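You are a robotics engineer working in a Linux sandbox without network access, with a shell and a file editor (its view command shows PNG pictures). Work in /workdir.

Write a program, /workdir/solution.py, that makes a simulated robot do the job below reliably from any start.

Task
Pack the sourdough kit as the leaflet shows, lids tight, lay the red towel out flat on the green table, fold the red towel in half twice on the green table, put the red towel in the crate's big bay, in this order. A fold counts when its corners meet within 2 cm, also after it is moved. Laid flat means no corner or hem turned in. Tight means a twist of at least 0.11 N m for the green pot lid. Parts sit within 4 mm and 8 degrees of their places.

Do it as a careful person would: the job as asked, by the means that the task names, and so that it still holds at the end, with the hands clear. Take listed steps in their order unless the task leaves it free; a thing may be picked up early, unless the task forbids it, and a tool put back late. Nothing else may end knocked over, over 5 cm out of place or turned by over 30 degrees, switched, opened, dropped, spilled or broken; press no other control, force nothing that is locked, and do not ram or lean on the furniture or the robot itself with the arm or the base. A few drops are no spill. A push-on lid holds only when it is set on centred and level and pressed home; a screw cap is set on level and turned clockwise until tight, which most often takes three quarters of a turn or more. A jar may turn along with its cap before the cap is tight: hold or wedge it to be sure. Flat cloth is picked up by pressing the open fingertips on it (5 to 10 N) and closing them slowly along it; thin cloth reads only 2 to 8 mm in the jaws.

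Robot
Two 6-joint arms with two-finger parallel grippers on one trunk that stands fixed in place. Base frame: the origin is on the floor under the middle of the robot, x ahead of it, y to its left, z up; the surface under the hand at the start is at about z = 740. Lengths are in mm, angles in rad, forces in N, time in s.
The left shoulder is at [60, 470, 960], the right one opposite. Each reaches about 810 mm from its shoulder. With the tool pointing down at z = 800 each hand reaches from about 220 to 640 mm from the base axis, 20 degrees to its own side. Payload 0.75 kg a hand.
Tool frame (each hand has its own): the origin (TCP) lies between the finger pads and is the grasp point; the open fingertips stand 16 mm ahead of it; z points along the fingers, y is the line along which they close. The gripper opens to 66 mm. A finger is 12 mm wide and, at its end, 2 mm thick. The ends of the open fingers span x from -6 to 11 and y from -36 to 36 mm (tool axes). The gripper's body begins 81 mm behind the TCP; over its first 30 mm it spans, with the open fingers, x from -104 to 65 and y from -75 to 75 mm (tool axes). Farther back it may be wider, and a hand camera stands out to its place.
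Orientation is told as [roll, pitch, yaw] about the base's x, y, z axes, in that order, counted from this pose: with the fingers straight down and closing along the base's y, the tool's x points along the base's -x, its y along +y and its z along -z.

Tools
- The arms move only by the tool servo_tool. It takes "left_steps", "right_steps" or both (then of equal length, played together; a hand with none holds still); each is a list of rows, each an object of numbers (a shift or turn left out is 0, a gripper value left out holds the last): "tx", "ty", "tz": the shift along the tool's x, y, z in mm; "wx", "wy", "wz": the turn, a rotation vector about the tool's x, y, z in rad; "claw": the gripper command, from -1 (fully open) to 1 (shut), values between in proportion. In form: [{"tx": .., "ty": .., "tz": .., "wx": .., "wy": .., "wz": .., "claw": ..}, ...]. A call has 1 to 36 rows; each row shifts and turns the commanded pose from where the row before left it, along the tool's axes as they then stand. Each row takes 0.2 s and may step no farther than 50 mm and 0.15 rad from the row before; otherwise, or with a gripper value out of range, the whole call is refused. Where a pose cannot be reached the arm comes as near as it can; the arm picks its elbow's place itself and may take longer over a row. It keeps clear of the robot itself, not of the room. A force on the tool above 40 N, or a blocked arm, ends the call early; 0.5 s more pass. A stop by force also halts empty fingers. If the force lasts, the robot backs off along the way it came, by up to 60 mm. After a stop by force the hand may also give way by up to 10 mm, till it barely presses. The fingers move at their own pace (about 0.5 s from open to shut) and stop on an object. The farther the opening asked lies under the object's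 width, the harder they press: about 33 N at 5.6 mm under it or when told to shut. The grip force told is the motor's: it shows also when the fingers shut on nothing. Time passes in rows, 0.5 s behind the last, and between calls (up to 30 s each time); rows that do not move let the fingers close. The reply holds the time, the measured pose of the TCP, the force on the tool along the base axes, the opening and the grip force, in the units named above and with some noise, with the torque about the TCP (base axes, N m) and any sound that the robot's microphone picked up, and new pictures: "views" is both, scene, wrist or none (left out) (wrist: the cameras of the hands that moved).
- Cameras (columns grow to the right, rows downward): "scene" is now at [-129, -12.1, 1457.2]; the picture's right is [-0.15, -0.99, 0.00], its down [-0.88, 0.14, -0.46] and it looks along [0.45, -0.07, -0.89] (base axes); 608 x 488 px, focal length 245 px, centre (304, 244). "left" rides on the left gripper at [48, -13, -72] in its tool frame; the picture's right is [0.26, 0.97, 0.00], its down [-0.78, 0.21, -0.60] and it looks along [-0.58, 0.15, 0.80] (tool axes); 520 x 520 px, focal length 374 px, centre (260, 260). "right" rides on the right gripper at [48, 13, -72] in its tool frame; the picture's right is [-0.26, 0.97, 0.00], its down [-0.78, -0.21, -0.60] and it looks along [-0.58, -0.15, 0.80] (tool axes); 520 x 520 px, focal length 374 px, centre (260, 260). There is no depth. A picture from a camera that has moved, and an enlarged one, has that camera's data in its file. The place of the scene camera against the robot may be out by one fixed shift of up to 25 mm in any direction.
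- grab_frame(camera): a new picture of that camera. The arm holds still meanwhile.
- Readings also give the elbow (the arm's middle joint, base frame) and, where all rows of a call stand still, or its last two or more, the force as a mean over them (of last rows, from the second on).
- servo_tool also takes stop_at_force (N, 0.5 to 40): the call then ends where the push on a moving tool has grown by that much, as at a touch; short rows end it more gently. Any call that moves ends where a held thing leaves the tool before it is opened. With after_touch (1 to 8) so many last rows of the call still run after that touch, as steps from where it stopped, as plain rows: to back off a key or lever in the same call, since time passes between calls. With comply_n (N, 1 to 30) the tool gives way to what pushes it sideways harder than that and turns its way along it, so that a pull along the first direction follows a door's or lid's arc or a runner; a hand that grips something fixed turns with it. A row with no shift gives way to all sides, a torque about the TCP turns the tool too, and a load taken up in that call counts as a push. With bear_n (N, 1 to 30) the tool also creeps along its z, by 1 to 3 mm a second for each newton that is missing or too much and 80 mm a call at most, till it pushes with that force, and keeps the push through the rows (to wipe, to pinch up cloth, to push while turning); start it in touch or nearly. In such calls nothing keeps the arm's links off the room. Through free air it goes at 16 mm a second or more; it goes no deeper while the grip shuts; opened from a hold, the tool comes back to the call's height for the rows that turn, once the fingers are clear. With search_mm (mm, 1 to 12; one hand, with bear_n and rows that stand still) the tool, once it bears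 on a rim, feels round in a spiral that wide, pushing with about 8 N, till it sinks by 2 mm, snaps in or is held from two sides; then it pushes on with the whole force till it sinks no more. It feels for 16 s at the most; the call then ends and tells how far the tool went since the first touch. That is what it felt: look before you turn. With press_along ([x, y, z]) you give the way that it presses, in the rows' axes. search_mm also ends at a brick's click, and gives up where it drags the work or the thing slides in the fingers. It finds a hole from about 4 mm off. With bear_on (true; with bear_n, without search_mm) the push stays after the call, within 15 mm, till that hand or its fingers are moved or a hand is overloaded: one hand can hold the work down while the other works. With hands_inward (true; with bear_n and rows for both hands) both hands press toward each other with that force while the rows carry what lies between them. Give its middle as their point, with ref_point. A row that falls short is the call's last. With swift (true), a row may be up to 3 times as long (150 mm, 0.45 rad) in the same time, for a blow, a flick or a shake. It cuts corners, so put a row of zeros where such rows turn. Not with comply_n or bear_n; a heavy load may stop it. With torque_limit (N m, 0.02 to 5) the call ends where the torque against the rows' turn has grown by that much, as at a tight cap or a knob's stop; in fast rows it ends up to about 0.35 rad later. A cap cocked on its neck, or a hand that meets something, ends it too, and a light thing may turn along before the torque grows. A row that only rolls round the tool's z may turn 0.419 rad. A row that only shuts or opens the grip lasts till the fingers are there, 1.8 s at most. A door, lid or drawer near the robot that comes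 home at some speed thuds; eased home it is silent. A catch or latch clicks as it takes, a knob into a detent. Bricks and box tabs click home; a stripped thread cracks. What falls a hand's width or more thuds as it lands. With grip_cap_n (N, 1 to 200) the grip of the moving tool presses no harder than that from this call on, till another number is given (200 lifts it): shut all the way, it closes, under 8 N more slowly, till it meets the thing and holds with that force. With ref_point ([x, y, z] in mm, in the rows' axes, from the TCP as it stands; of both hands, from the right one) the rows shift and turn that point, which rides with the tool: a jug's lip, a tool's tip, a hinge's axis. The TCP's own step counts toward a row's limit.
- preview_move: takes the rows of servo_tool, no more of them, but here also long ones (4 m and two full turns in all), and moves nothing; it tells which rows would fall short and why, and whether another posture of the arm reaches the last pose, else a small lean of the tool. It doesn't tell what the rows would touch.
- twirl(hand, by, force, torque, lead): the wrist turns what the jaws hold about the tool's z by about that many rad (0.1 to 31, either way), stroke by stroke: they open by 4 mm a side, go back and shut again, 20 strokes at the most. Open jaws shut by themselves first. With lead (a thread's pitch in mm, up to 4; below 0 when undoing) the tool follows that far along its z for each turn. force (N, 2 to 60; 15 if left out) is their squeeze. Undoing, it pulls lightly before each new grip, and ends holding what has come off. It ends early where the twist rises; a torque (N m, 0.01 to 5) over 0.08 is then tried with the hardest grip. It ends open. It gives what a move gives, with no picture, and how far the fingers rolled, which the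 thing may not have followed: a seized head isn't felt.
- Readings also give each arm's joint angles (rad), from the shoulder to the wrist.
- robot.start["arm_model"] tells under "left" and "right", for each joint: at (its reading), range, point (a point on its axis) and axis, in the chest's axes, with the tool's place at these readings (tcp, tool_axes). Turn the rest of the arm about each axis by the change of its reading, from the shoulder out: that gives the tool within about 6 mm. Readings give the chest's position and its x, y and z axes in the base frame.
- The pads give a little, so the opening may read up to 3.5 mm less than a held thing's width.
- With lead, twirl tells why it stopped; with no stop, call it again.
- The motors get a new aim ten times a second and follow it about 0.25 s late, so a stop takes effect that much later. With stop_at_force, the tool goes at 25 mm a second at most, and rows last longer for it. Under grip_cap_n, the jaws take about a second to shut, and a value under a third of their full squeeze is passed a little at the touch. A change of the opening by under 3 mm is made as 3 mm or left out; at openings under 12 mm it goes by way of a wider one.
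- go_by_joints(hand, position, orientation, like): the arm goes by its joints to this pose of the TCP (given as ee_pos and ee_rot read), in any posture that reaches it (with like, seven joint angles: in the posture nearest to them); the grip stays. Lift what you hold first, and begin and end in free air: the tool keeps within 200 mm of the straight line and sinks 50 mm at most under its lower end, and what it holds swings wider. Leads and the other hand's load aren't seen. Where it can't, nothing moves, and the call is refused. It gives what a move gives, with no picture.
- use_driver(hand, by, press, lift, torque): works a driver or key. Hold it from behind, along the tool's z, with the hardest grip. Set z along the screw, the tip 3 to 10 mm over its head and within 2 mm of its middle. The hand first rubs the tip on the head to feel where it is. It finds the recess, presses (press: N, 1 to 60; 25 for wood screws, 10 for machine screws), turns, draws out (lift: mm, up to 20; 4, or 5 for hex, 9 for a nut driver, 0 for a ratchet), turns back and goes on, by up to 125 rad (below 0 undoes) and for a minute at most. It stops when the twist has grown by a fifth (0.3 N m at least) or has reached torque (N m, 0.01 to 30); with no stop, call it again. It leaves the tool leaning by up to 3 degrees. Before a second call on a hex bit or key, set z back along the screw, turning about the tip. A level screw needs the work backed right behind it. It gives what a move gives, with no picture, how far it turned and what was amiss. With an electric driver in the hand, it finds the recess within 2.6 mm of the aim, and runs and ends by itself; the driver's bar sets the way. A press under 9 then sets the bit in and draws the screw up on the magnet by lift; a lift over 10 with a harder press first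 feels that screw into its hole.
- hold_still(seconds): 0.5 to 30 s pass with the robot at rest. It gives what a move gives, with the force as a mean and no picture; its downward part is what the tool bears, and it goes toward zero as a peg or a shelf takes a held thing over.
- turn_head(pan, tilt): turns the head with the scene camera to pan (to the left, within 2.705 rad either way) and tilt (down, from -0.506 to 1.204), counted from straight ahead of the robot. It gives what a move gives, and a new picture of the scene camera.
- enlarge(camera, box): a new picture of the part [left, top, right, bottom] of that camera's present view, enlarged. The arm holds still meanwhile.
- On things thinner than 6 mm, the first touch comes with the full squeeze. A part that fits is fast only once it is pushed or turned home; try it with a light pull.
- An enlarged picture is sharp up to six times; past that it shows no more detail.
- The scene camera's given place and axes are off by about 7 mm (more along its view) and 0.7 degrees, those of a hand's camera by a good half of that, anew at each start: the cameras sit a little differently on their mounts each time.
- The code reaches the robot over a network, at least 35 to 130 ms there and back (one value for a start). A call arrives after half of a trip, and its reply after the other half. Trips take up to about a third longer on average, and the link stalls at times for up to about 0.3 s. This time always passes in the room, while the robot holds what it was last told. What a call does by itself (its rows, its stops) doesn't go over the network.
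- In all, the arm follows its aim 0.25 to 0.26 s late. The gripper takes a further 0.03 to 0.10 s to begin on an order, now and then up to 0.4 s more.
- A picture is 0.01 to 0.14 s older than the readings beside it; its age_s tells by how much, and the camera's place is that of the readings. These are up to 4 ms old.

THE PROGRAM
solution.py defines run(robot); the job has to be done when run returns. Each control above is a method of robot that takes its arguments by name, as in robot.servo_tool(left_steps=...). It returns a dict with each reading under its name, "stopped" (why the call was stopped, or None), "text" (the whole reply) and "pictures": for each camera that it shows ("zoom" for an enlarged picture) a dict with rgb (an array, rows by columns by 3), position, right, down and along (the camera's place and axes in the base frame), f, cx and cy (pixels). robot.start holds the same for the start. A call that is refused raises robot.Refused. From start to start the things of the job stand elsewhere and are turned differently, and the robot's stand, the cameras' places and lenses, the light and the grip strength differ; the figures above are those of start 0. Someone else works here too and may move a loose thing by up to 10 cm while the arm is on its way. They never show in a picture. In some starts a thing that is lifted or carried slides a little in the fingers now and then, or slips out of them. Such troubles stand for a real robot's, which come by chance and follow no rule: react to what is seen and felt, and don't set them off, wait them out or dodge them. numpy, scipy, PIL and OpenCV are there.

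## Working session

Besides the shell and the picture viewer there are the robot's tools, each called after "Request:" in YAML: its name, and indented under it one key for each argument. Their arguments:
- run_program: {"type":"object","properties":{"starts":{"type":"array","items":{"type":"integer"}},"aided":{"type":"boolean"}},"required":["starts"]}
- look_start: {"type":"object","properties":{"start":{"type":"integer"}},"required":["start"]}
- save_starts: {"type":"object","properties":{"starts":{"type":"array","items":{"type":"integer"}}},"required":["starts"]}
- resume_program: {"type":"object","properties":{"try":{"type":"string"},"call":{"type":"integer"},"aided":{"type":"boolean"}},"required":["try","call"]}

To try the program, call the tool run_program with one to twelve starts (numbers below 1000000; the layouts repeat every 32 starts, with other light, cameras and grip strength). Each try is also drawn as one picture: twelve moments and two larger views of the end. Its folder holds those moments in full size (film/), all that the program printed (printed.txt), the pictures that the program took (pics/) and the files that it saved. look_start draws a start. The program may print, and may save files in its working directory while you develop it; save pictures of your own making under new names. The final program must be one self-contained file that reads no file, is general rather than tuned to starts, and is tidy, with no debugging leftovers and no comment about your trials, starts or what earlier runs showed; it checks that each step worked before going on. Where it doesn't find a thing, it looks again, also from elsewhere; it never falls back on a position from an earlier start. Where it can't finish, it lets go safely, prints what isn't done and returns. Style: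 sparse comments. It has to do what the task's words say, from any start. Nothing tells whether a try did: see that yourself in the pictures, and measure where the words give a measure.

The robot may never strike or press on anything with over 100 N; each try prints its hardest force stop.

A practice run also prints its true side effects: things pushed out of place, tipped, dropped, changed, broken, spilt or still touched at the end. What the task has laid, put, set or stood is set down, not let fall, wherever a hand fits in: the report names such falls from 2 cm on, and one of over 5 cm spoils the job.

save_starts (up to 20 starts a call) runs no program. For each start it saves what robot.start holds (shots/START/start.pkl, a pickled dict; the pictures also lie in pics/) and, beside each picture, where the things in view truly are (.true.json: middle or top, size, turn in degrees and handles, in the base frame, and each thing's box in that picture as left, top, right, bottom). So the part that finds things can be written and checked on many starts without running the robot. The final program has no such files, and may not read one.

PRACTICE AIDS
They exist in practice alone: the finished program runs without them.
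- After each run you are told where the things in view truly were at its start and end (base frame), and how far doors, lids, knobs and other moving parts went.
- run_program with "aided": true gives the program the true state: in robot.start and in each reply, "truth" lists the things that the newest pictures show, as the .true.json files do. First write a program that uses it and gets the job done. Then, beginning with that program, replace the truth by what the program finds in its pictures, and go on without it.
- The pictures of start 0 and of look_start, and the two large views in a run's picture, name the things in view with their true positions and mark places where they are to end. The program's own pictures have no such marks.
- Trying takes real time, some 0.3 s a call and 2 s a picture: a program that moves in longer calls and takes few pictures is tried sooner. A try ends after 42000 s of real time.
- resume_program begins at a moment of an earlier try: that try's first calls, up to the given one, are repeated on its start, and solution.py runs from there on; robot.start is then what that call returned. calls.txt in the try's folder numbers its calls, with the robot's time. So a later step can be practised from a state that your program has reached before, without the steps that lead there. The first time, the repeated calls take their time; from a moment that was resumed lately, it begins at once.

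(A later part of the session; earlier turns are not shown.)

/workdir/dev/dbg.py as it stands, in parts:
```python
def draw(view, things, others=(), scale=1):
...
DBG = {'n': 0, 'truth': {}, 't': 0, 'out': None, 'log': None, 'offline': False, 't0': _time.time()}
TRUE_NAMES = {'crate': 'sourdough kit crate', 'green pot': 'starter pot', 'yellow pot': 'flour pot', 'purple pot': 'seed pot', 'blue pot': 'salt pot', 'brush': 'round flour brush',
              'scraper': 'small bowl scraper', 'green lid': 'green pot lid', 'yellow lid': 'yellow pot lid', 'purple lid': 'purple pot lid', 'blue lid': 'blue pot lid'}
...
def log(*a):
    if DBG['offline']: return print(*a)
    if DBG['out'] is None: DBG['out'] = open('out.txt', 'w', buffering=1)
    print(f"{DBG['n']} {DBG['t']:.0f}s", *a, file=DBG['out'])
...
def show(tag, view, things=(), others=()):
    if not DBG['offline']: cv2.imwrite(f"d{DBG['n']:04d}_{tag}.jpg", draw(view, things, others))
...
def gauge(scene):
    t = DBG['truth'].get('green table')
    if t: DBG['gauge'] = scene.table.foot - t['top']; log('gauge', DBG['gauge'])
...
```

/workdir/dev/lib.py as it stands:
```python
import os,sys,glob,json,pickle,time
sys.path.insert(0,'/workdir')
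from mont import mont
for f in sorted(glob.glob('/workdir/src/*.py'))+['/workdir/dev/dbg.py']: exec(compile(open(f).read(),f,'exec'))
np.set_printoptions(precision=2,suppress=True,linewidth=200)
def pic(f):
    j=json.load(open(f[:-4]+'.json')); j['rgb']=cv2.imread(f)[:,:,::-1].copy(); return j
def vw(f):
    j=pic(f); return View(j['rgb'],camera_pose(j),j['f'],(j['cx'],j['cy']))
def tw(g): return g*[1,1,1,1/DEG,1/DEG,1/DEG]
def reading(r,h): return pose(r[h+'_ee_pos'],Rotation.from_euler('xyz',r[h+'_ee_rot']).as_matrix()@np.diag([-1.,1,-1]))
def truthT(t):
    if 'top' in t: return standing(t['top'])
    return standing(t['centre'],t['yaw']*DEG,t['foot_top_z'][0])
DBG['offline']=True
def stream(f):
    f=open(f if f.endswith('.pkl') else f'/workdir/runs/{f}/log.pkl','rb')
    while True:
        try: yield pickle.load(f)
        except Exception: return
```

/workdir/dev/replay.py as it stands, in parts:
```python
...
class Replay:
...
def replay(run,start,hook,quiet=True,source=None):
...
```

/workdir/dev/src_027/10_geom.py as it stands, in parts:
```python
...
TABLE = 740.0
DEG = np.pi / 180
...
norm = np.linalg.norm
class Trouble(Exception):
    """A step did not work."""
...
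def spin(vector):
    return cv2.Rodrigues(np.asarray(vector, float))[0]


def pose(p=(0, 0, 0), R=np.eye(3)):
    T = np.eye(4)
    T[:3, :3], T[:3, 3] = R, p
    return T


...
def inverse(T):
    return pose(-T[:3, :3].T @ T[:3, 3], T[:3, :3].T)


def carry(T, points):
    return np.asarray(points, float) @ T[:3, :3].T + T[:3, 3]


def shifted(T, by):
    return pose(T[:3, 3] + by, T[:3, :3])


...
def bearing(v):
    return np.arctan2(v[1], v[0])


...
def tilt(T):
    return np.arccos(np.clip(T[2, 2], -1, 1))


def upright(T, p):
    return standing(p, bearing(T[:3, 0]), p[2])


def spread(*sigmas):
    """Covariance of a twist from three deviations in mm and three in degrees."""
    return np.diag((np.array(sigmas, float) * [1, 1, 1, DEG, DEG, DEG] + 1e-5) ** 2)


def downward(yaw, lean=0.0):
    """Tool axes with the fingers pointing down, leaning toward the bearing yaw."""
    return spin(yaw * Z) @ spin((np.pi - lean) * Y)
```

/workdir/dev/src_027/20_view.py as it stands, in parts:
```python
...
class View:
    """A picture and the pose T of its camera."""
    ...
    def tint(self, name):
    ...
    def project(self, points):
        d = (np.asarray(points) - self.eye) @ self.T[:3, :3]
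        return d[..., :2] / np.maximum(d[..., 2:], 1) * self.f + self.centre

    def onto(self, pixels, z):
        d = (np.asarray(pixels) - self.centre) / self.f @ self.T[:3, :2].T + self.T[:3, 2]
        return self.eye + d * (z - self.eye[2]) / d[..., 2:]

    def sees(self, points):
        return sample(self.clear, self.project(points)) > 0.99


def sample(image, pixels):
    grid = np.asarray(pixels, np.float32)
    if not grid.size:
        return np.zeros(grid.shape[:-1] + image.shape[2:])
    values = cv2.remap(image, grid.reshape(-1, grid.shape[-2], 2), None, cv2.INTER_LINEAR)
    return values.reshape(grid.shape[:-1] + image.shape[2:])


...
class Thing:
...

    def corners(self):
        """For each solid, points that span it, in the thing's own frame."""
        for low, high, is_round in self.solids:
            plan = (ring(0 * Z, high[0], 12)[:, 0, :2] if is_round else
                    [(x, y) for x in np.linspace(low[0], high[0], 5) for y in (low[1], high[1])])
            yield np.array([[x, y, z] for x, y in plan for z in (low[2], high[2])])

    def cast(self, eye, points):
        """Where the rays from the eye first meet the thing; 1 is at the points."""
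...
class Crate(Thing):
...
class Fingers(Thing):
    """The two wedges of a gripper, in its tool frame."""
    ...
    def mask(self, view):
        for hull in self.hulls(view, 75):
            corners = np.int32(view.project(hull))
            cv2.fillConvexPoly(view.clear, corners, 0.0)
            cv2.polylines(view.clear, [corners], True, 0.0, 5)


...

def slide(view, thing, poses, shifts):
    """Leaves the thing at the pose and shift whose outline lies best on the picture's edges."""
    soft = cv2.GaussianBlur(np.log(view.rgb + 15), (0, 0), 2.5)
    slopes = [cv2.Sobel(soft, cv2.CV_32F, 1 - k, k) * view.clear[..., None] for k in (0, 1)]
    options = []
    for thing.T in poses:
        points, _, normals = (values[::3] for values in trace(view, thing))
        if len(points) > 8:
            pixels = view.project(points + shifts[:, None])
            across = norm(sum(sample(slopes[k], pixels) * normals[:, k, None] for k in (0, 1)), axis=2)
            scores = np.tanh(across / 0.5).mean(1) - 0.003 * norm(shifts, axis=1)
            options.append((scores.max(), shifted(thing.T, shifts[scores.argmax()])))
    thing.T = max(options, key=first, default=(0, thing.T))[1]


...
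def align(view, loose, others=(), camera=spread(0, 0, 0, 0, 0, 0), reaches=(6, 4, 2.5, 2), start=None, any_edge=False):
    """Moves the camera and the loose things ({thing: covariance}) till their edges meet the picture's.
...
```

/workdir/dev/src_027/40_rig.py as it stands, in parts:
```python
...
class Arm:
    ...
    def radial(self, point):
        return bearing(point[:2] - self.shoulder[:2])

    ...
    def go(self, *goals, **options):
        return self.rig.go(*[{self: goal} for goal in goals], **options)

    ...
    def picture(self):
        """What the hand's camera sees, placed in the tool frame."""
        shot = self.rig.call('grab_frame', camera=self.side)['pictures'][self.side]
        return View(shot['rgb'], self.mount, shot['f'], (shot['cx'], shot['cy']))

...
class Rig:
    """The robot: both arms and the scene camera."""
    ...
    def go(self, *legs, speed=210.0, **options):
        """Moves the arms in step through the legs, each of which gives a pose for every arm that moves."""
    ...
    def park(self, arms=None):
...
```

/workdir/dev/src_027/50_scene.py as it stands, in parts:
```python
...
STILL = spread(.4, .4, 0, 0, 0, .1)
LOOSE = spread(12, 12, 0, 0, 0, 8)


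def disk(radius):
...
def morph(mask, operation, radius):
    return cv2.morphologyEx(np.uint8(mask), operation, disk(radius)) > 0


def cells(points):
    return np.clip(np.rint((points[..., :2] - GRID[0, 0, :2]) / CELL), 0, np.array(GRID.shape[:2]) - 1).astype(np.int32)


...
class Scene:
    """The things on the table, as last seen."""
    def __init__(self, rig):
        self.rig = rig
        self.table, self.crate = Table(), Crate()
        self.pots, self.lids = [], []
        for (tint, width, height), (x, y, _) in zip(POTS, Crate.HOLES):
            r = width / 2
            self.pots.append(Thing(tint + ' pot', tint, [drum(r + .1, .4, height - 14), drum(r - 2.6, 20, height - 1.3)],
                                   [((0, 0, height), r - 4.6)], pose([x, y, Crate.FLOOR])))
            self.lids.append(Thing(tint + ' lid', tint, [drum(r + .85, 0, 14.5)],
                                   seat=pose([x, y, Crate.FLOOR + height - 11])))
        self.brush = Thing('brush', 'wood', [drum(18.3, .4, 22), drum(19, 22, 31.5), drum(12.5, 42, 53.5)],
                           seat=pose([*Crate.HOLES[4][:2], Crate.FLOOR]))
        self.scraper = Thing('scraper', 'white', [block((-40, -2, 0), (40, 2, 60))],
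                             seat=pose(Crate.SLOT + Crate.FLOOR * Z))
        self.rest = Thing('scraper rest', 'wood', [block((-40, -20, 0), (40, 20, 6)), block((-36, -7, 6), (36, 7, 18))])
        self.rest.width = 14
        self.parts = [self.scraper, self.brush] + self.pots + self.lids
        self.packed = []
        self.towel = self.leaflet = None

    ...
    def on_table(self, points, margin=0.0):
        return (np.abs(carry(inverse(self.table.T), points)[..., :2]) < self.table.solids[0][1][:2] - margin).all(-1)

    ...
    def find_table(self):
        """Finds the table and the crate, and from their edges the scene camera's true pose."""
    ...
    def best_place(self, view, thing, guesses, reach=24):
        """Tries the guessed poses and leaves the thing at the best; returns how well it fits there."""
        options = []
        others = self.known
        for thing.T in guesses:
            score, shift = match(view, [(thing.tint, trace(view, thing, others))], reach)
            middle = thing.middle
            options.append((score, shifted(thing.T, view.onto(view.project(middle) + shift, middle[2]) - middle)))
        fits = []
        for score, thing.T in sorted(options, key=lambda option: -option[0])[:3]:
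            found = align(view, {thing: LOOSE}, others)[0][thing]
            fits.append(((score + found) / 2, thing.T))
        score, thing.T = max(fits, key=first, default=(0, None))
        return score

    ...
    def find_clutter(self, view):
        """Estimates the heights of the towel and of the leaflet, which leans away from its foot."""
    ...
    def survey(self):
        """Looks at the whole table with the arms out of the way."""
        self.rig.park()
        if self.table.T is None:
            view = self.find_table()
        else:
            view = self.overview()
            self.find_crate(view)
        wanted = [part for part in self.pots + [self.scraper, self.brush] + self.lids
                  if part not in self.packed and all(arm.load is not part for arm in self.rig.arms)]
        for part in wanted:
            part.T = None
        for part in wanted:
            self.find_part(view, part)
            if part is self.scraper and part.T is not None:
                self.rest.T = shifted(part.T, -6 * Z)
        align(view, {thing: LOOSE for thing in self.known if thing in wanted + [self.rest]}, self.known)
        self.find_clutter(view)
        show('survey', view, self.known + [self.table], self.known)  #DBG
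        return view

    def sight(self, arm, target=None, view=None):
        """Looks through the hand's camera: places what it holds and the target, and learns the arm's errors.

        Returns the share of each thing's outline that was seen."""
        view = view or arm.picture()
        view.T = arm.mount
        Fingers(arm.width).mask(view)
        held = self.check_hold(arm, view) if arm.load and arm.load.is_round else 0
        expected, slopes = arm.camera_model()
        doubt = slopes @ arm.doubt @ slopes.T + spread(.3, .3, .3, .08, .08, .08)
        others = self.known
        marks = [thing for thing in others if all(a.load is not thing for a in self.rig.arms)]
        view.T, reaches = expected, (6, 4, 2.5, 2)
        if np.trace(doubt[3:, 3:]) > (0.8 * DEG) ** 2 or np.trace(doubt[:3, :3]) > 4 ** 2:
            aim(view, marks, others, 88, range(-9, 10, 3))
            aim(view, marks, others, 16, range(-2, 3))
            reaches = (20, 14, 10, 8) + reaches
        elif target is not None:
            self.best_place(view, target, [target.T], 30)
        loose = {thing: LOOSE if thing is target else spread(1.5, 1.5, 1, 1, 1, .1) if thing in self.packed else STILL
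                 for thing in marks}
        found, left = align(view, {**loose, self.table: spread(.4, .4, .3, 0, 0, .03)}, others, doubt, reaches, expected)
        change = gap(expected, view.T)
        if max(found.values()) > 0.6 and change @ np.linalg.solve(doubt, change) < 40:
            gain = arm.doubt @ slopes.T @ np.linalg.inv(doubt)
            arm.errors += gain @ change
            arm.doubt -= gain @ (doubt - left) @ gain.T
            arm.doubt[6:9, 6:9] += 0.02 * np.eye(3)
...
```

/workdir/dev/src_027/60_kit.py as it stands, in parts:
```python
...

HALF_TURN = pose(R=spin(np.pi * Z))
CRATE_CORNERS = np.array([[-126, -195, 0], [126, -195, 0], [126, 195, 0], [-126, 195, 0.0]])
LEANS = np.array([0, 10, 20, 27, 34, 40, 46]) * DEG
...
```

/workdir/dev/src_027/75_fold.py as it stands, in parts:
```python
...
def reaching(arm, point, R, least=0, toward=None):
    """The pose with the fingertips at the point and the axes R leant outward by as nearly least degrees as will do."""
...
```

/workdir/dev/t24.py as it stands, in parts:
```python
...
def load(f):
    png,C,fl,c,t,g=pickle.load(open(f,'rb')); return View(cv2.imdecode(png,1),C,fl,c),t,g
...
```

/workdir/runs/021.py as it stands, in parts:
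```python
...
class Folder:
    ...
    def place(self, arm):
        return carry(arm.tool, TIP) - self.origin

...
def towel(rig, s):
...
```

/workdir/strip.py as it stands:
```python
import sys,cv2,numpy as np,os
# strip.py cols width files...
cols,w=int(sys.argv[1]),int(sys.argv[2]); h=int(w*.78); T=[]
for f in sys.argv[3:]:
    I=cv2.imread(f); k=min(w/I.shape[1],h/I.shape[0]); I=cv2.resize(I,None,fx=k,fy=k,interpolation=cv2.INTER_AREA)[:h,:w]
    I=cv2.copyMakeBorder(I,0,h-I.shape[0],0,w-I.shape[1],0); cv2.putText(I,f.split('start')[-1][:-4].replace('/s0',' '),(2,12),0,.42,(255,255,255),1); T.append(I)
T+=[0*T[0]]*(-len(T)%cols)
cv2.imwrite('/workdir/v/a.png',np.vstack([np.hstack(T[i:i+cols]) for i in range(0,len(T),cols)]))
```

```bash
cd /workdir && cat > ed.py <<'E'
def sub(f,a,b,n=1):
    p='/workdir/'+f; s=open(p).read(); assert s.count(a)==n,(f,s.count(a),a[:70]); open(p,'w').write(s.replace(a,b))
def between(f,a,b,new):
    p='/workdir/'+f; s=open(p).read(); assert s.count(a)==1,(f,s.count(a),a); i=s.index(a); j=s.index(b,i+1) if b else len(s); open(p,'w').write(s[:i]+new+s[j:])
E
python3 - <<'E'
from ed import *
between('src/10_geom.py','def upright(','def spread(','''def settled(T, place):
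    """The pose at that place, turned about its z as nearly like T as can be."""
    return place @ pose(R=spin(bearing(T[:3, 0] @ place[:3, :3]) * Z))


''')
f='src/50_scene.py'
between(f,'    def find_part(','    def find_clutter(','''    def ground(self, point):
        """The height of what lies under the point."""
        x, y, _ = carry(inverse(self.crate.T), point)
        if abs(x) < 126 and abs(y) < 195:
            return TABLE + (Crate.DECK if y < -65 else Crate.FLOOR)
        return TABLE + 3 * (self.towel[tuple(cells(point))] > 30)

    def postures(self, view, part, pixel, fallen):
        """The poses in which the part may stand or lie where that pixel shows it."""
        rise, z = part.width / 2 if fallen else part.height / 2 + 6 * (part is self.scraper), TABLE + Crate.DECK
        for _ in range(2):
            z = min(z, self.ground(view.onto(pixel, z + rise)))
        middle = view.onto(pixel, z + rise)
        R = spin(np.pi / 2 * fallen * X)
        yaws = range(-180, 0, 15) if not part.is_round else range(0, 360, 20) if fallen else [0]
        return [pose(middle, spin(yaw * DEG * Z) @ R) @ pose(-part.height / 2 * Z) for yaw in yaws if self.on_table(middle)]

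    def find_part(self, view, part):
        marked = morph(view.tint(part.tint) > 0.5, cv2.MORPH_OPEN, 1)
        sizes, centres = cv2.connectedComponentsWithStats(np.uint8(marked))[2:]
        pixels, options = centres[(sizes[:, 4] > 120) & (sizes[:, 4] < 15000)], [(0.33, None)]
        for fallen in (False, True)[:1 + (part.height > 20)]:
            part.T = None
            guesses = [T for pixel in pixels for T in self.postures(view, part, pixel, fallen)]
            options.append((self.best_place(view, part, guesses) - 0.06 * fallen, part.T))
        log('  find', part.name, [round(float(o[0]), 2) for o in options[1:]])  #DBG
        part.T = max(options, key=first)[1]

''')
E
cat > dev/t36.py <<'E'
exec(open('/workdir/dev/lib.py').read())
from replay import Replay
def views(run,start):
    d=f'/workdir/runs/{run}_start{start}'; R=Replay(d,start); rig=Rig(R); s=Scene(rig)
    rig.park(); v=s.find_table(); gauge(s); yield s,v,R.n,dict(DBG['truth'])
    G=[]
    for nm,k,r,_ in R.log:
        R.n+=1
        for t in r.get('truth') or []: DBG['truth'][t['name']]=t
        f=R.pics.pop(0) if nm in ('grab_frame','enlarge','turn_head') and R.pics else None
        if nm=='enlarge' and f and 1000<json.load(open(f[:-4]+'.json'))['f']<1100: G.append(f); continue
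        if len(G)>1:
            P=[pic(f) for f in G]; n=sum(abs(p['cy']-P[0]['cy'])<2 for p in P)
            yield s,View(np.vstack([np.hstack([p['rgb'] for p in P[i:i+n]]) for i in range(0,len(P),n)]),rig.head.T,P[0]['f'],(P[0]['cx'],P[0]['cy'])),R.n,dict(DBG['truth'])
        G=[]
if __name__=='__main__':
  L=[]; out=[]; log=lambda *a:out.append(a[1:]) if a[0]=='  find' else None
  for a in sys.argv[1:]:
    run,start,*ks=a.split(':')
    for k,(s,v,n,T) in enumerate(views(run,int(start))):
        if k>max(map(int,ks)): break
        if str(k) not in ks: continue
        s.find_clutter(v); t0=time.time()
        for p in s.parts: p.T=None
        for p in s.pots+[s.scraper,s.brush]:
            t=T[TRUE_NAMES[p.name]]
            if abs(t['foot_top_z'][0]-745)<.6: continue
            s.find_part(v,p); print(a,n,out[-1],'tilt',t['tilt'],None if p.T is None else (p.middle-t['centre']-DBG['gauge'],int(bearing(p.T[:3,2])/DEG)))
            if t['tilt']>20 or p.T is None or tilt(p.T)>1:
                u=np.int32(v.project(np.array(t['centre'])+DBG['gauge'])*4); L.append(cv2.getRectSubPix(draw(v,[p],(),4),(400,400),tuple(map(float,u))))
        print('%.1fs'%(time.time()-t0))
  if L: cv2.imwrite('/workdir/v/a.png',np.vstack([np.hstack((L+[0*L[0]]*3)[i:i+4]) for i in range(0,len(L),4)]))
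E
cd dev && time python3 t36.py 014:3:0:3:4 010:6:2 021:25:2 021:8:2 015:8:2 2>&1 | tail -60
```

```text
014:3:0:3:4 10 ('green pot', [0.52, 0.36]) tilt 0 (array([ 1.83,  0.52, -0.  ]), -89)
014:3:0:3:4 10 ('yellow pot', [0.53, 0.4]) tilt 0 (array([ 1.83,  1.16, -0.  ]), -102)
014:3:0:3:4 10 ('purple pot', [0.54, 0.49]) tilt 0 (array([ 2.33,  1.99, -0.  ]), 162)
014:3:0:3:4 10 ('blue pot', [0.56, 0.45]) tilt 0 (array([ 1.27,  1.26, -0.  ]), -116)
014:3:0:3:4 10 ('scraper', [0.63, 0.35]) tilt 0 (array([ 0.32,  0.44, -0.  ]), 122)
014:3:0:3:4 10 ('brush', [0.87, 0.73]) tilt 0 (array([ 1.41,  1.8 , -1.25]), -106)
1.9s
014:3:0:3:4 116 ('green pot', [0.51, 0.38]) tilt 0 (array([ 1.95,  0.8 , -0.  ]), -104)
014:3:0:3:4 116 ('yellow pot', [0.39, 0.37]) tilt 0 (array([ 2.14,  0.69, -0.  ]), 61)
014:3:0:3:4 116 ('purple pot', [0.55, 0.5]) tilt 0 (array([ 2.21,  1.98, -0.  ]), -169)
014:3:0:3:4 116 ('blue pot', [0.57, 0.44]) tilt 0 (array([ 1.42,  1.25, -0.  ]), -95)
014:3:0:3:4 116 ('brush', [0.46, 0.77]) tilt 91 (array([ 0.85,  1.64, -0.  ]), -50)
1.4s
014:3:0:3:4 136 ('green pot', [0.5, 0.38]) tilt 0 (array([ 2.01,  0.82, -0.  ]), -116)
014:3:0:3:4 136 ('yellow pot', [0.41, 0.38]) tilt 0 (array([ 2.12,  1.31, -0.  ]), 37)
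014:3:0:3:4 136 ('purple pot', [0.55, 0.51]) tilt 0 (array([ 2.19,  1.99, -0.  ]), -161)
014:3:0:3:4 136 ('blue pot', [0.57, 0.43]) tilt 0 (array([ 1.41,  1.28, -0.  ]), -97)
014:3:0:3:4 136 ('brush', [0.56, 0.77]) tilt 91 (array([ 0.9 ,  1.54, -0.  ]), -59)
1.3s
Traceback (most recent call last):
  File "/workdir/dev/t36.py", line 20, in <module>
    for k,(s,v,n,T) in enumerate(views(run,int(start))):
                       ~~~~~~~~~^^^^^^^^^^^^^^^^^^^^^^^
  File "/workdir/dev/t36.py", line 5, in views
    rig.park(); v=s.find_table(); gauge(s); yield s,v,R.n,dict(DBG['truth'])
                  ~~~~~~~~~~~~^^
  File "/workdir/src/50_scene.py", line 64, in find_table
    self.rig.face(0.0, 0.85)
    ~~~~~~~~~~~~~^^^^^^^^^^^
  File "/workdir/src/40_rig.py", line 243, in face
    self.call('turn_head', pan=pan, tilt=tilt)
    ~~~~~~~~~^^^^^^^^^^^^^^^^^^^^^^^^^^^^^^^^^
  File "/workdir/src/40_rig.py", line 198, in call
    reply = getattr(self.robot, name)(**arguments)
  File "/workdir/dev/replay.py", line 21, in call
    for f in [s.pics.pop(0)] if name in ('grab_frame','enlarge','turn_head') else []:
              ~~~~~~~~~~^^^
IndexError: pop from empty list
real	0m7.160s
user	0m6.476s
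sys	0m0.507s
```

```bash
cd /workdir && for d in 010_start6 021_start25 021_start8 015_start8 014_start0; do echo $d $(ls runs/$d/pics 2>/dev/null | wc -l); done; df -h /workdir | tail -1; cd dev && cat > t37.py <<'E'
from t36 import *
import t36
t36.log=lambda *a:None
L=[]
for run,start,k0 in (('014',3,3),('021',25,2),('021',8,2),('014',0,0)):
  try:
    for k,(s,v,n,T) in enumerate(views(run,start)):
        if k==k0: break
    for p in s.pots+[s.brush,s.scraper]:
        u=v.project(np.array(T[TRUE_NAMES[p.name]]['centre'])+DBG['gauge'])
        L.append(cv2.resize(cv2.getRectSubPix(np.uint8(v.rgb[...,::-1]),(120,120),tuple(map(float,u))),None,fx=2.2,fy=2.2,interpolation=cv2.INTER_CUBIC))
  except Exception as e: print(run,start,e)
cv2.imwrite('/workdir/v/a.png',np.vstack([np.hstack(L[i:i+6]) for i in range(0,len(L),6)]))
E
python3 t37.py
```

```text
010_start6 0
021_start25 152
021_start8 150
015_start8 92
014_start0 266
/dev/vda        252G  3.6G   78G   5% /
021 25 all the input array dimensions except for the concatenation axis must match exactly, but along dimension 1, the array at index 0 has size 1824 and the array at index 2 has size 1216
```

View /workdir/v/a.png

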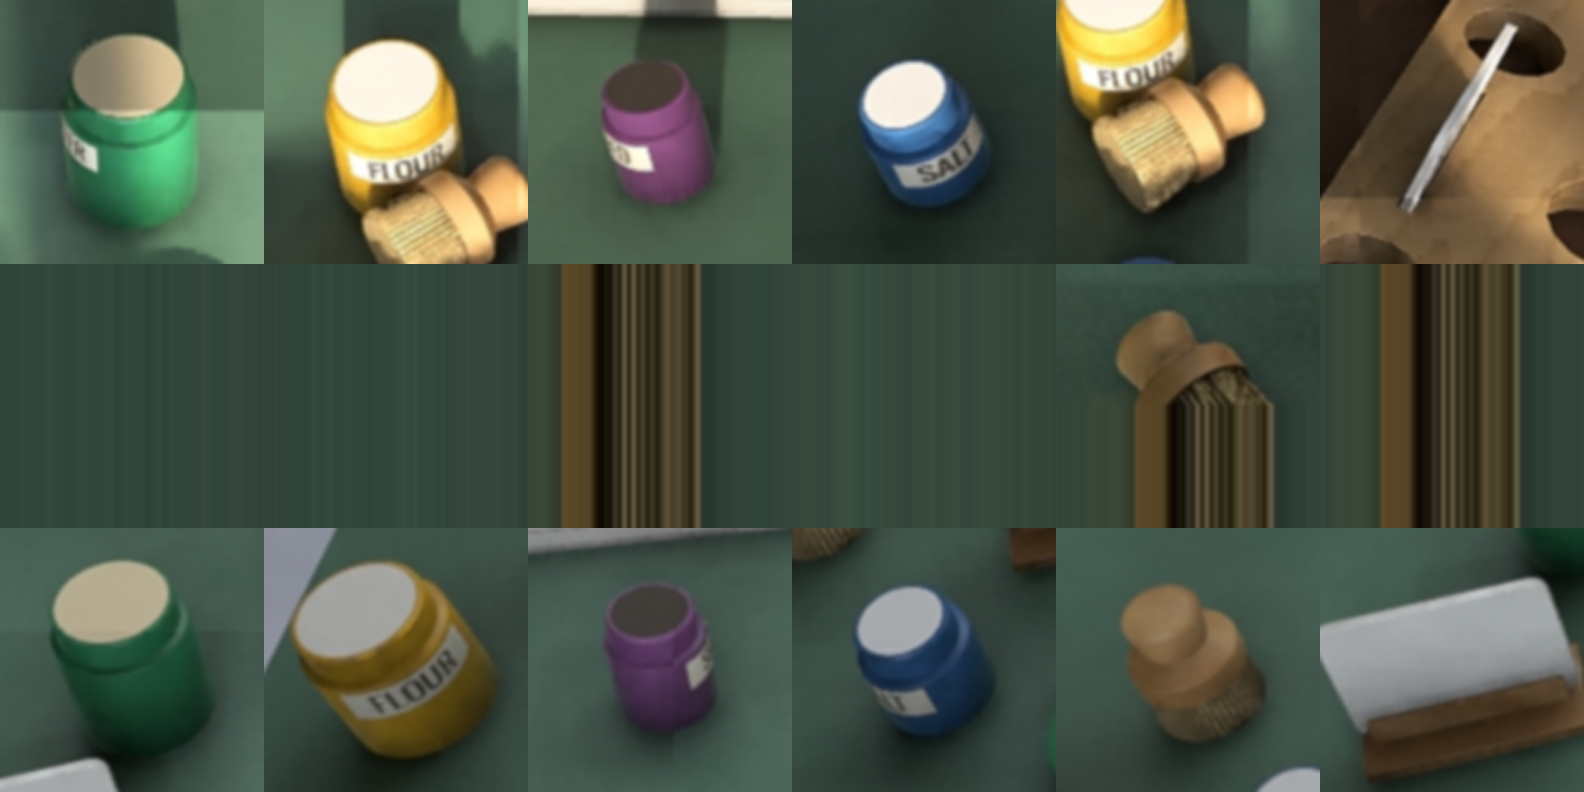

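```bash
cd /workdir && python3 - <<'E'
from ed import *
sub('src/20_view.py','def slide(view,','''def overlap(view, thing, others):
    """How well the thing's coloured faces cover the patch of its tint (0 to 1)."""
    steps = np.linspace(-0.72, 0.72, 40) * max(thing.height, thing.width)
    points = thing.middle + np.array(list(itertools.product(steps, steps))) @ view.T[:3, :2].T
    for other in others:
        if other is not thing:
            points = points[other.cast(view.eye, points) >= (np.inf if other.tint == thing.tint else 1.0)]
    points = points[view.sees(points)]
    depths = np.minimum(thing.cast(view.eye, points), 2)
    hits = carry(inverse(thing.T), view.eye + depths[:, None] * (points - view.eye))
    expected = depths < 2
    for centre, radius in thing.rims:
        expected &= norm(hits - centre, axis=1) > radius + 1
    seen = sample(view.tint(thing.tint), view.project(points)) > 0.5
    return (expected & seen).sum() / ((expected | seen).sum() + 10)


def slide(view,''')
sub('src/50_scene.py','''            fits.append(((score + found) / 2, thing.T))''','''            fits.append(((score + found) / 2 + (overlap(view, thing, others) - 0.7 if thing.is_round else 0), thing.T))''')
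sub('src/50_scene.py','-option[0])[:3]','-option[0])[:4]')
sub('dev/t36.py',"G.append(f); continue","G.append(f)\n        if G and G[-1]==f: continue")
sub('dev/t36.py',"P=[pic(f) for f in G];","P=[pic(f) for f in G]; P=P[max(i for i,p in enumerate(P) if i==0 or p['cy']>P[i-1]['cy']+2):];")
E
cd dev && time python3 t36.py 014:3:0:3:4 014:0:0 014:25:0 021:25:4 021:8:4 015:8:3 2>&1 | tail -60
```

```text
014:3:0:3:4 10 ('green pot', [0.63, 0.25]) tilt 0 (array([ 1.84,  0.52, -0.  ]), -88)
014:3:0:3:4 10 ('yellow pot', [0.48, 0.26]) tilt 0 (array([ 1.84,  1.16, -0.  ]), -103)
014:3:0:3:4 10 ('purple pot', [0.61, 0.43]) tilt 0 (array([ 2.36,  1.99, -0.  ]), 161)
014:3:0:3:4 10 ('blue pot', [0.49, 0.37]) tilt 0 (array([ 1.28,  1.26, -0.  ]), -115)
014:3:0:3:4 10 ('scraper', [0.63, 0.35]) tilt 0 (array([ 0.33,  0.43, -0.  ]), 122)
014:3:0:3:4 10 ('brush', [1.12, 0.93]) tilt 0 (array([ 1.43,  1.8 , -1.25]), -107)
2.1s
014:3:0:3:4 116 ('green pot', [0.62, 0.23]) tilt 0 (array([ 1.98,  0.77, -0.  ]), -116)
014:3:0:3:4 116 ('yellow pot', [0.39, 0.26]) tilt 0 (array([ 253.07, -283.35,   -0.  ]), 69)
014:3:0:3:4 116 ('purple pot', [0.6, 0.46]) tilt 0 (array([ 2.24,  1.97, -0.  ]), -169)
014:3:0:3:4 116 ('blue pot', [0.5, 0.33]) tilt 0 (array([ 1.43,  1.25, -0.  ]), -95)
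014:3:0:3:4 116 ('brush', [0.29, 0.83]) tilt 91 (array([ 0.86,  1.64, -0.  ]), -50)
1.5s
014:3:0:3:4 136 ('green pot', [0.61, 0.24]) tilt 0 (array([ 2.02,  0.82, -0.  ]), -115)
014:3:0:3:4 136 ('yellow pot', [0.39, 0.27]) tilt 0 (array([ 212.07, -293.34,   -0.  ]), 63)
014:3:0:3:4 136 ('purple pot', [0.6, 0.45]) tilt 0 (array([ 2.21,  1.98, -0.  ]), -159)
014:3:0:3:4 136 ('blue pot', [0.49, 0.33]) tilt 0 (array([ 1.42,  1.28, -0.  ]), -97)
014:3:0:3:4 136 ('brush', [0.49, 0.79]) tilt 91 (array([ 0.91,  1.54, -0.  ]), -59)
1.5s
014:0:0 10 ('green pot', [0.7, 0.36]) tilt 0 (array([ 1.93,  0.88, -0.  ]), -153)
014:0:0 10 ('yellow pot', [0.56, 0.28]) tilt 0 (array([ 1.7 ,  1.82, -0.  ]), -141)
014:0:0 10 ('purple pot', [0.6, 0.39]) tilt 0 (array([ 3.53,  0.69, -0.  ]), 66)
014:0:0 10 ('blue pot', [0.59, 0.26]) tilt 0 (array([ 1.61,  1.38, -0.  ]), -138)
014:0:0 10 ('scraper', [0.59, 0.3]) tilt 0 (array([ 1.04,  0.75, -0.  ]), -56)
014:0:0 10 ('brush', [1.13, 0.95]) tilt 0 (array([ 1.62,  1.21, -1.25]), -119)
1.9s
014:25:0 10 ('green pot', [0.53, 0.27]) tilt 0 (array([1.35, 2.09, 0.  ]), -89)
014:25:0 10 ('yellow pot', [0.56, 0.32]) tilt 0 (array([1.33, 2.05, 0.  ]), -153)
014:25:0 10 ('purple pot', [0.45, 0.29]) tilt 0 (array([ 2.46, -0.68,  0.  ]), -15)
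014:25:0 10 ('blue pot', [0.69, 0.4]) tilt 0 (array([1.33, 0.66, 0.  ]), -139)
014:25:0 10 ('scraper', [0.6, 0.25]) tilt 0 (array([0.92, 0.89, 0.  ]), 24)
014:25:0 10 ('brush', [1.08, 1.03]) tilt 0 (array([ 1.14, -0.17, -1.25]), 100)
2.2s
021:25:4 143 ('green pot', [0.36, 0.21]) tilt 0 (array([398.82, 245.7 , -93.  ]), 156)
021:25:4 143 ('yellow pot', [0.55, 0.3]) tilt 0 (array([ 1.45,  2.12, -0.  ]), -147)
021:25:4 143 ('purple pot', [0.05, -0.13]) tilt 0 None
021:25:4 143 ('blue pot', [0.0, -0.06]) tilt 0 None
021:25:4 143 ('scraper', [0.44, 0.22]) tilt 0 (array([430.66,  18.89, -84.  ]), -47)
021:25:4 143 ('brush', [0.21, 0.53]) tilt 0 (array([ 787.52,  231.15, -102.  ]), 89)
0.9s
021:8:4 141 ('green pot', [0.0, -0.06]) tilt 0 None
021:8:4 141 ('yellow pot', [-0.48, -0.49]) tilt 0 None
021:8:4 141 ('purple pot', [-0.53, -0.54]) tilt 0 None
021:8:4 141 ('blue pot', [0.42, 0.37]) tilt 0 (array([465.67, 272.22, -93.  ]), 81)
021:8:4 141 ('scraper', [0.43, 0.41]) tilt 0 (array([717.49,  80.35, -87.  ]), -92)
021:8:4 141 ('brush', [0.56, 0.35]) tilt 91 (array([0.22, 3.11, 7.75]), 104)
0.8s
015:8:3 104 ('green pot', [-0.53, -0.46]) tilt 0 None
015:8:3 104 ('yellow pot', [-0.5, -0.52]) tilt 90 None
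015:8:3 104 ('purple pot', [0.51, 0.3]) tilt 0 (array([2.06, 0.58, 0.  ]), -168)
015:8:3 104 ('blue pot', [0.44, 0.36]) tilt 0 (array([344.56, -79.33, 740.  ]), 29)
015:8:3 104 ('scraper', [0.35, 0.33]) tilt 90 (array([ 278.84, -247.48,  774.  ]), 179)
015:8:3 104 ('brush', [0.13, 0.33]) tilt 0 (array([840.29, -48.78, 731.  ]), 70)
1.1s
real	0m18.026s
user	0m17.330s
sys	0m0.496s
```

View /workdir/v/a.png

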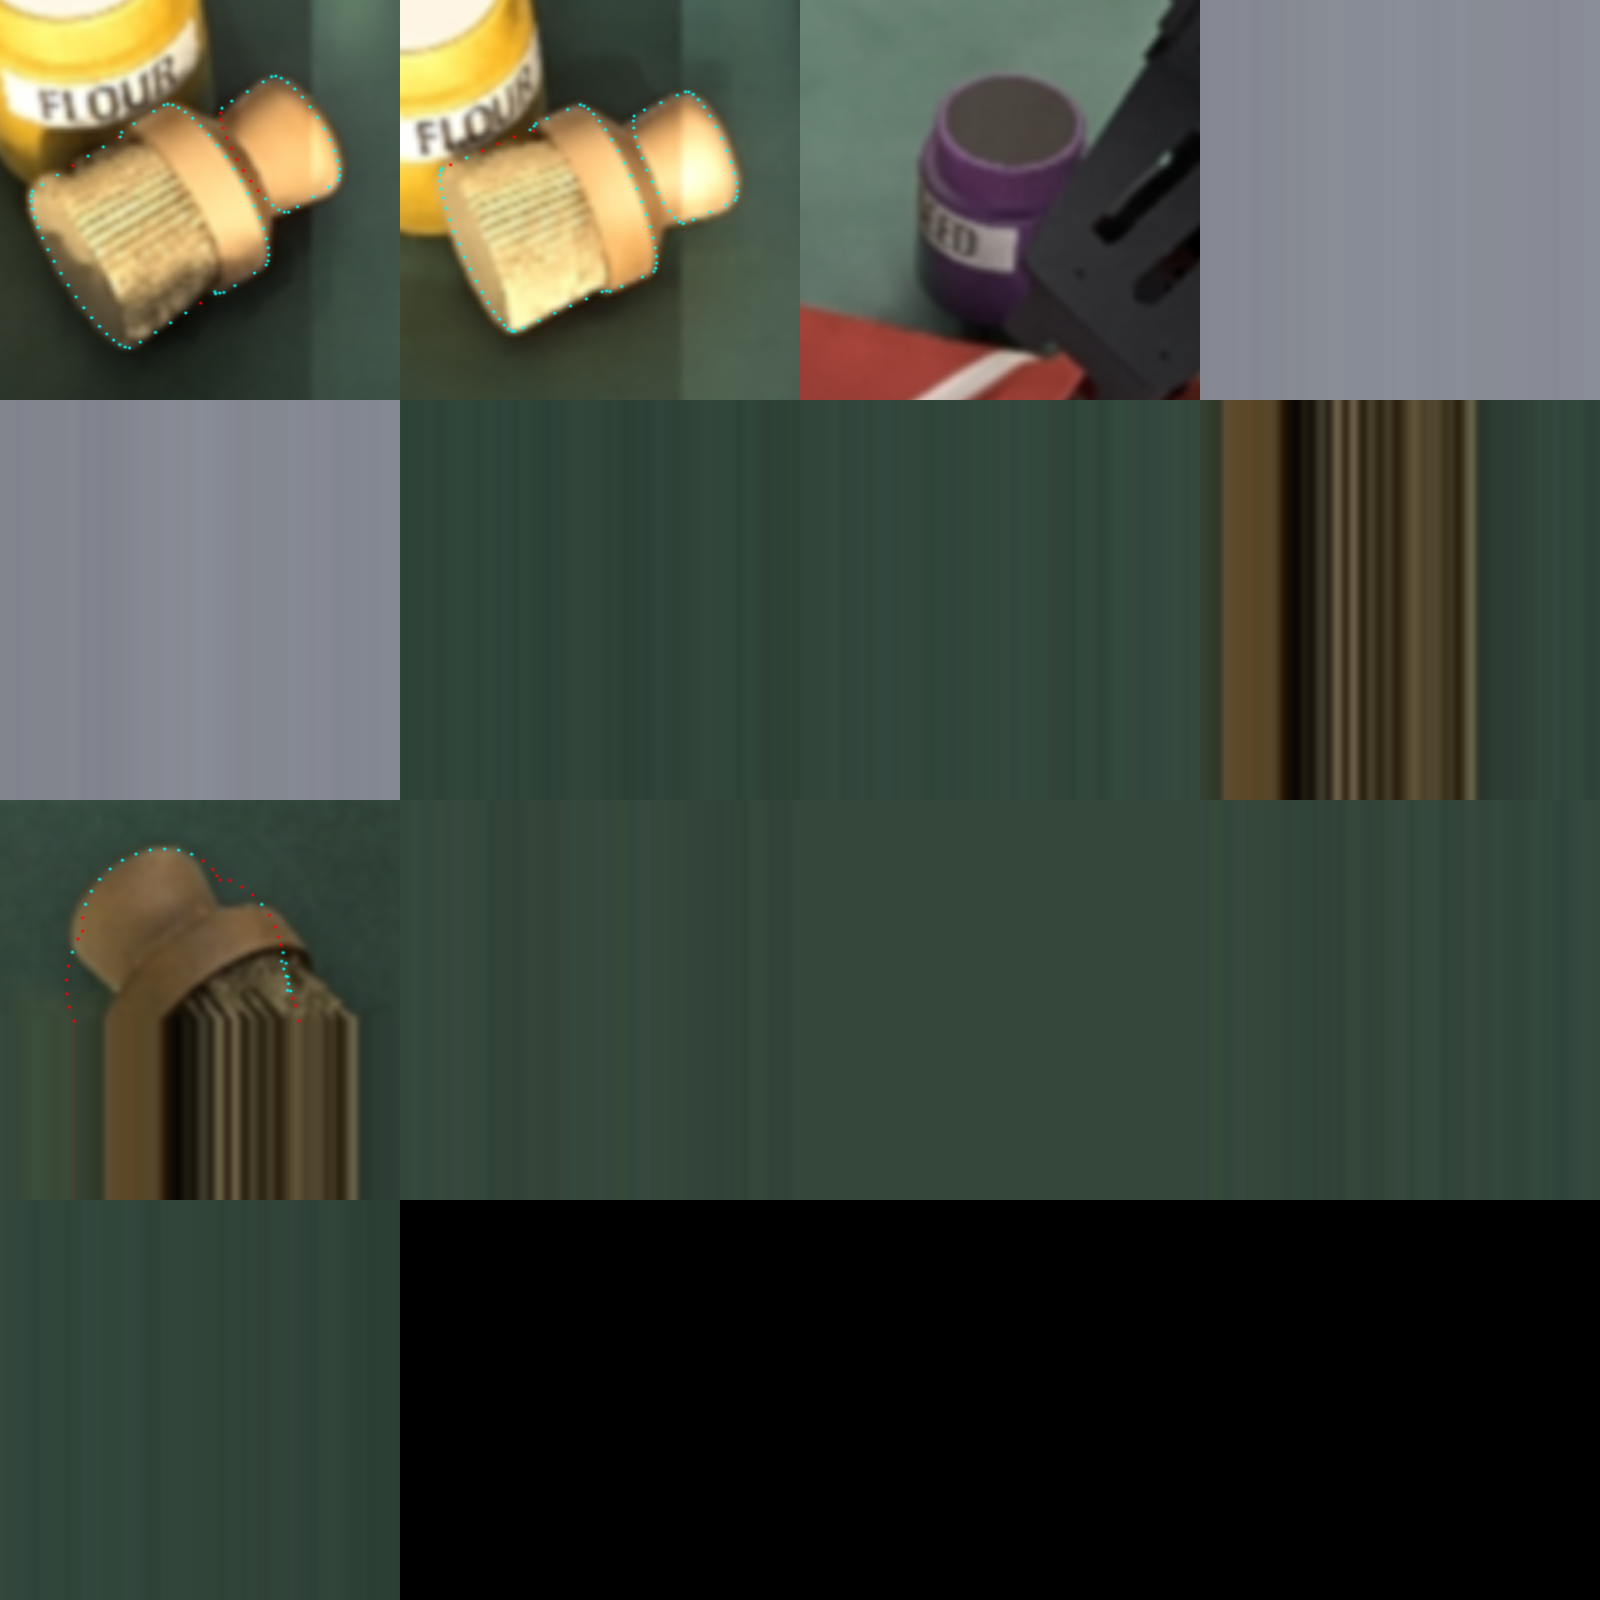

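```bash
cd /workdir && python3 - <<'E'
from ed import *
f='src/50_scene.py'
between(f,'    def postures(','    def find_clutter(','''    def postures(self, view, part, pixel, fallen):
        """The poses in which the part may stand or lie where that pixel shows it."""
        rise, z = part.width / 2 if fallen else part.height / 2 + 6 * (part is self.scraper), TABLE + Crate.DECK
        for _ in range(2):
            z = min(z, self.ground(view.onto(pixel, z + rise)))
        middle = view.onto(pixel, z + rise)
        if not self.on_table(middle) or any(norm(other.middle - middle) < 30 for other in self.known
                                            if other.tint == part.tint and other is not self.crate):
            return []
        yaws = range(-180, 0, 15) if not part.is_round else range(0, 360, 20) if fallen else [0]
        return [part.posed(middle, yaw * DEG, fallen) for yaw in yaws]

    def find_part(self, view, part, pixels=None):
        """Looks for the part where it was, and standing or lying at the pixels or at any patch of its tint."""
        if pixels is None:
            marked = morph(view.tint(part.tint) > 0.5, cv2.MORPH_OPEN, 1)
            sizes, centres = cv2.connectedComponentsWithStats(np.uint8(marked))[2:]
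            pixels = centres[(sizes[:, 4] > 120) & (sizes[:, 4] < 15000)]
        options = [(0.35 if part in self.pots else 0.55 if part.is_round else 0.42, None)]
        if part.T is not None:
            options.append((self.best_place(view, part, [part.T], 30) + 0.1, part.T))
        for fallen in (False, True)[:1 + (part.height > 20)]:
            part.T = None
            guesses = [T for pixel in pixels for T in self.postures(view, part, pixel, fallen)]
            options.append((self.best_place(view, part, guesses) - 0.04 * fallen, part.T))
        log('  find', part.name, [round(float(o[0]), 2) for o in options[1:]])  #DBG
        part.T = max(options, key=first)[1]

    def find_rest(self, view):
        """Its home is where it last stood with the scraper in it."""
        blade, before = self.scraper.T, self.rest.T
        if blade is not None and self.scraper not in self.packed and tilt(blade) < 0.5 and self.ground(blade[:3, 3]) < TABLE + 4:
            self.rest.T = self.home = shifted(blade, -6 * Z)
        elif before is not None:
            self.find_part(view, self.rest)
            found = before if self.rest.T is None else self.rest.T
            self.rest.T = found if found[:3, 0] @ before[:3, 0] > 0 else found @ HALF_TURN

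''')
between(f,'        wanted = [part for part in self.pots','        show(\'survey\'','''        self.find_clutter(view)
        wanted = [part for part in self.parts[::-1] if part not in self.packed]
        for part in wanted:
            self.find_part(view, part)
        align(view, {part: LOOSE for part in wanted if part.T is not None}, self.known)
        self.find_rest(view)
''')
sub(f,'''    def sight(self, arm,''','''    def search(self, part):
        """Looks for a part that the scene camera misses through the hands' cameras."""
        for (x, y), arm in itertools.product(((300, 330), (270, 60), (480, 220), (480, 520)), self.rig.arms):
            spot = np.array([x, arm.sign * y, 1030])
            self.rig.park([other for other in self.rig.arms if other is not arm])
            arm.go(reaching(arm, spot, downward(arm.radial(spot))), rest=2)
            view = arm.picture()
            Fingers(arm.width).mask(view)
            view.T = arm.tool @ arm.mount
            self.find_part(view, part)
            show('search', view, self.known, self.known)  #DBG
            if part.T is not None:
                return
        raise Trouble(f'the {part.name} is nowhere to be seen')

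    def sight(self, arm,''')
sub(f,'''        elif target is not None:
            self.best_place(view, target, [target.T], 30)
''','''        elif target is self.crate or target is self.rest:
            self.best_place(view, target, [target.T], 30)
        elif target is not None:
            self.find_part(view, target, [view.project(target.middle)])
            if target.T is None:
                show('lost', view)  #DBG
                raise Trouble(f'the {target.name} is no longer where it was')
''')
sub(f,"self.towel = self.leaflet = None","self.towel = self.leaflet = self.home = None")
sub(f,"LOOSE = spread(12, 12, 0, 0, 0, 8)\n","LOOSE = spread(12, 12, 0, 0, 0, 8)\nHALF_TURN = pose(R=spin(np.pi * Z))\n")
sub('src/60_kit.py',"HALF_TURN = pose(R=spin(np.pi * Z))\n","")
sub('src/20_view.py','''    def corners(self):''','''    def posed(self, middle, yaw, fallen):
        return pose(middle, spin(yaw * Z) @ spin(np.pi / 2 * fallen * X)) @ pose(-self.height / 2 * Z)

    def corners(self):''')
E
cat > dev/t38.py <<'E'
# new find_part on the hand-camera pictures of run 014
exec(open('/workdir/dev/lib.py').read())
import replay
out=[]; log=lambda *a:out.append(a[1:]) if a[0]=='  find' else None
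def hook(G):
    old=G['Scene'].best_place
    def bp(self,view,thing,guesses,reach=24):
        if reach==30 and thing is not self.crate:
            s=Scene(None); s.towel=self.towel
            for a,b in zip([s.table,s.crate,s.rest]+s.parts,[self.table,self.crate,self.rest]+self.parts): a.T=b.T; assert a.name==b.name
            p=s.parts[self.parts.index(thing)]; s.find_part(view,p,[view.project(p.middle)]); print(out[-1],end=' ')
        return old(self,view,thing,guesses,reach)
    G['Scene'].best_place=bp
for i in sys.argv[1:]: replay.replay('014',int(i),hook); print('\n')
E
ls runs | grep 014; cd dev; (timeout 500 python3 t38.py 0 > /tmp/a0.txt 2>&1 & timeout 500 python3 t38.py 25 > /tmp/a1.txt 2>&1; wait); cat /tmp/a0.txt /tmp/a1.txt
```

```text
014.py
014_start0
014_start10
014_start11
014_start15
014_start22
014_start25
014_start3
014_start8
('scraper', [0.94, 0.6, 0.07]) ('brush', [1.19, 1.09, 0.31]) ('brush', [1.1, 1.0, 0.51]) diverged at 139 servo_tool enlarge


('scraper', [0.99, 0.89, 0.06]) ('brush', [0.96, 0.86, 0.49]) ('brush', [-0.6, -0.7, -0.74]) ('brush', [1.2, 1.1, 0.28]) ('green pot', [0.6, 0.5, -0.27]) ('green pot', [0.56, 0.46, -0.25]) ('yellow pot', [0.8, 0.7, -0.16]) ('yellow pot', [0.74, 0.64, -0.33]) ('yellow pot', [0.69, 0.59, -0.38]) ('purple pot', [0.73, 0.63, 0.14]) ('purple pot', [0.67, 0.57, -0.25]) ('blue pot', [0.88, 0.78, -0.14]) ('blue pot', [1.1, 1.0, -0.11]) ('green lid', [1.02, 0.92]) ('green lid', [0.56, 0.46]) ('yellow lid', [1.18, 1.08]) ('yellow lid', [0.99, 0.89]) ('purple lid', [1.11, 1.01]) ('purple lid', [1.23, 1.13]) ('blue lid', [1.22, 1.12]) ('blue lid', [1.04, 0.94]) 
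```

```bash
cd /workdir && for d in runs/014_start* runs/01[0-3]_start*; do t=$(grep -h "  turn " $d/out.txt 2>/dev/null| sed 's/.*\] \([-0-9.]*\) [-0-9]* \[.*/\1/' | tr '\n' ' '); [ -n "$t" ] && echo $d $t; done; cat runs/*/out.txt | grep -h TROUBLE | cut -d' ' -f4- | sort | uniq -c | sort -rn | head -30; grep -h "regrasp" runs/014*/out.txt | cut -d' ' -f4- | tr '\n' ' '; python3 strip.py 4 400 $(ls runs/014_start0/*blade* runs/014_start25/*blade* | head -4)
```

```text
runs/014_start0 0.08 0.06 0.11 0.12 0.07 0.08 0.06 0.07 0.07 0.09 0.06 0.08 0.05 0.07 0.06 0.08 0.08 0.1 0.09 0.1 0.08 0.06 0.27 0.44 0.5 0.36 0.39 0.31 0.33 0.34
runs/014_start10 0.04 0.1 0.09 0.11 0.11 0.15 0.06 0.08 0.09 0.1 0.08 0.09 0.09 0.12 0.16 0.1 0.09 0.07 0.1 0.15 0.08 0.17 0.37 0.39 0.43 0.42 0.4 0.35 0.29 0.37
runs/014_start15 0.07 0.1 0.09 0.07 0.09 0.12 0.1 0.14 0.07 0.09 0.07 0.1 0.1 0.04 0.05 0.07 0.07 0.09 0.03 0.13 0.1 0.17 0.39 0.34 0.32 0.39 0.41 0.37 0.41
runs/014_start22 0.08 0.17 0.15 0.05 0.14 0.07 0.15 0.15 0.12 0.11 0.12 0.14 0.08 0.07 0.11 0.09 0.09 0.14 0.1 0.1 0.12 0.24 0.45 0.38 0.31 0.42 0.41 0.51
runs/014_start25 0.16 0.12 0.17 0.14 0.09 0.13 0.09 0.15 0.13 0.12 0.15 0.13 0.16 0.14 0.14 0.18 0.13 0.13 0.13 0.12 0.15 0.19 0.44 0.34 0.31 0.42 0.38 0.3 0.33 0.32
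runs/014_start8 0.05 0.04 0.04 0.06 0.07 0.11 0.05 0.15 0.08 0.07 0.11 0.08 0.05 0.06 0.06 0.06 0.11 0.07 0.08 0.07 0.08 0.1 0.25 0.41 0.38 0.32 0.33 0.39 0.48 0.43
runs/013_start0 0.58
runs/013_start6 0.54
     26 the towel cannot be reached
     26 no hand can take the green pot
     22 the fingers missed the towel
     16 the towel does not lie flat
     12 no hand can take the brush
     11 the fingers missed the brush
      7 the towel is not in view
      6 the brush slipped out of the fingers
      3 the fingers miss the towel
      2 the towel slipped out of the fingers
      2 the crate keeps moving
      2 the brush is no longer where it was
      2 the blue lid is no longer where it was
      2 no room to set the green lid down
      1 the yellow pot slipped out of the fingers
      1 the seat of the blue pot cannot be reached
      1 the green pot slipped out of the fingers
      1 the green pot does not go into its seat
      1 the fingers missed the purple lid
      1 the fingers do not pass the blue pot
      1 the fingers do not pass the blue lid
      1 the blue pot cannot be reached
 regrasp [ 2.3 -0.1 13.9]  regrasp [-0.3 -0.4  0.6]  regrasp [ 0.4 -0.  -0.4]  regrasp [ 1.5 -0.  -0.4]  regrasp [ 0.4 -0.2  6.7]  regrasp [-0.5  0.5 -1. ]  regrasp [ 0.4  0.4 -0.1]  regrasp [-0.7  0.1  9.9]  regrasp [ 1.  -0.  13.6]  regrasp [-0.4  0.4 -1. ]  regrasp [ 1.6 -0.1 10.7]  regrasp [-0.7 -0.3 -2.3] 
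```

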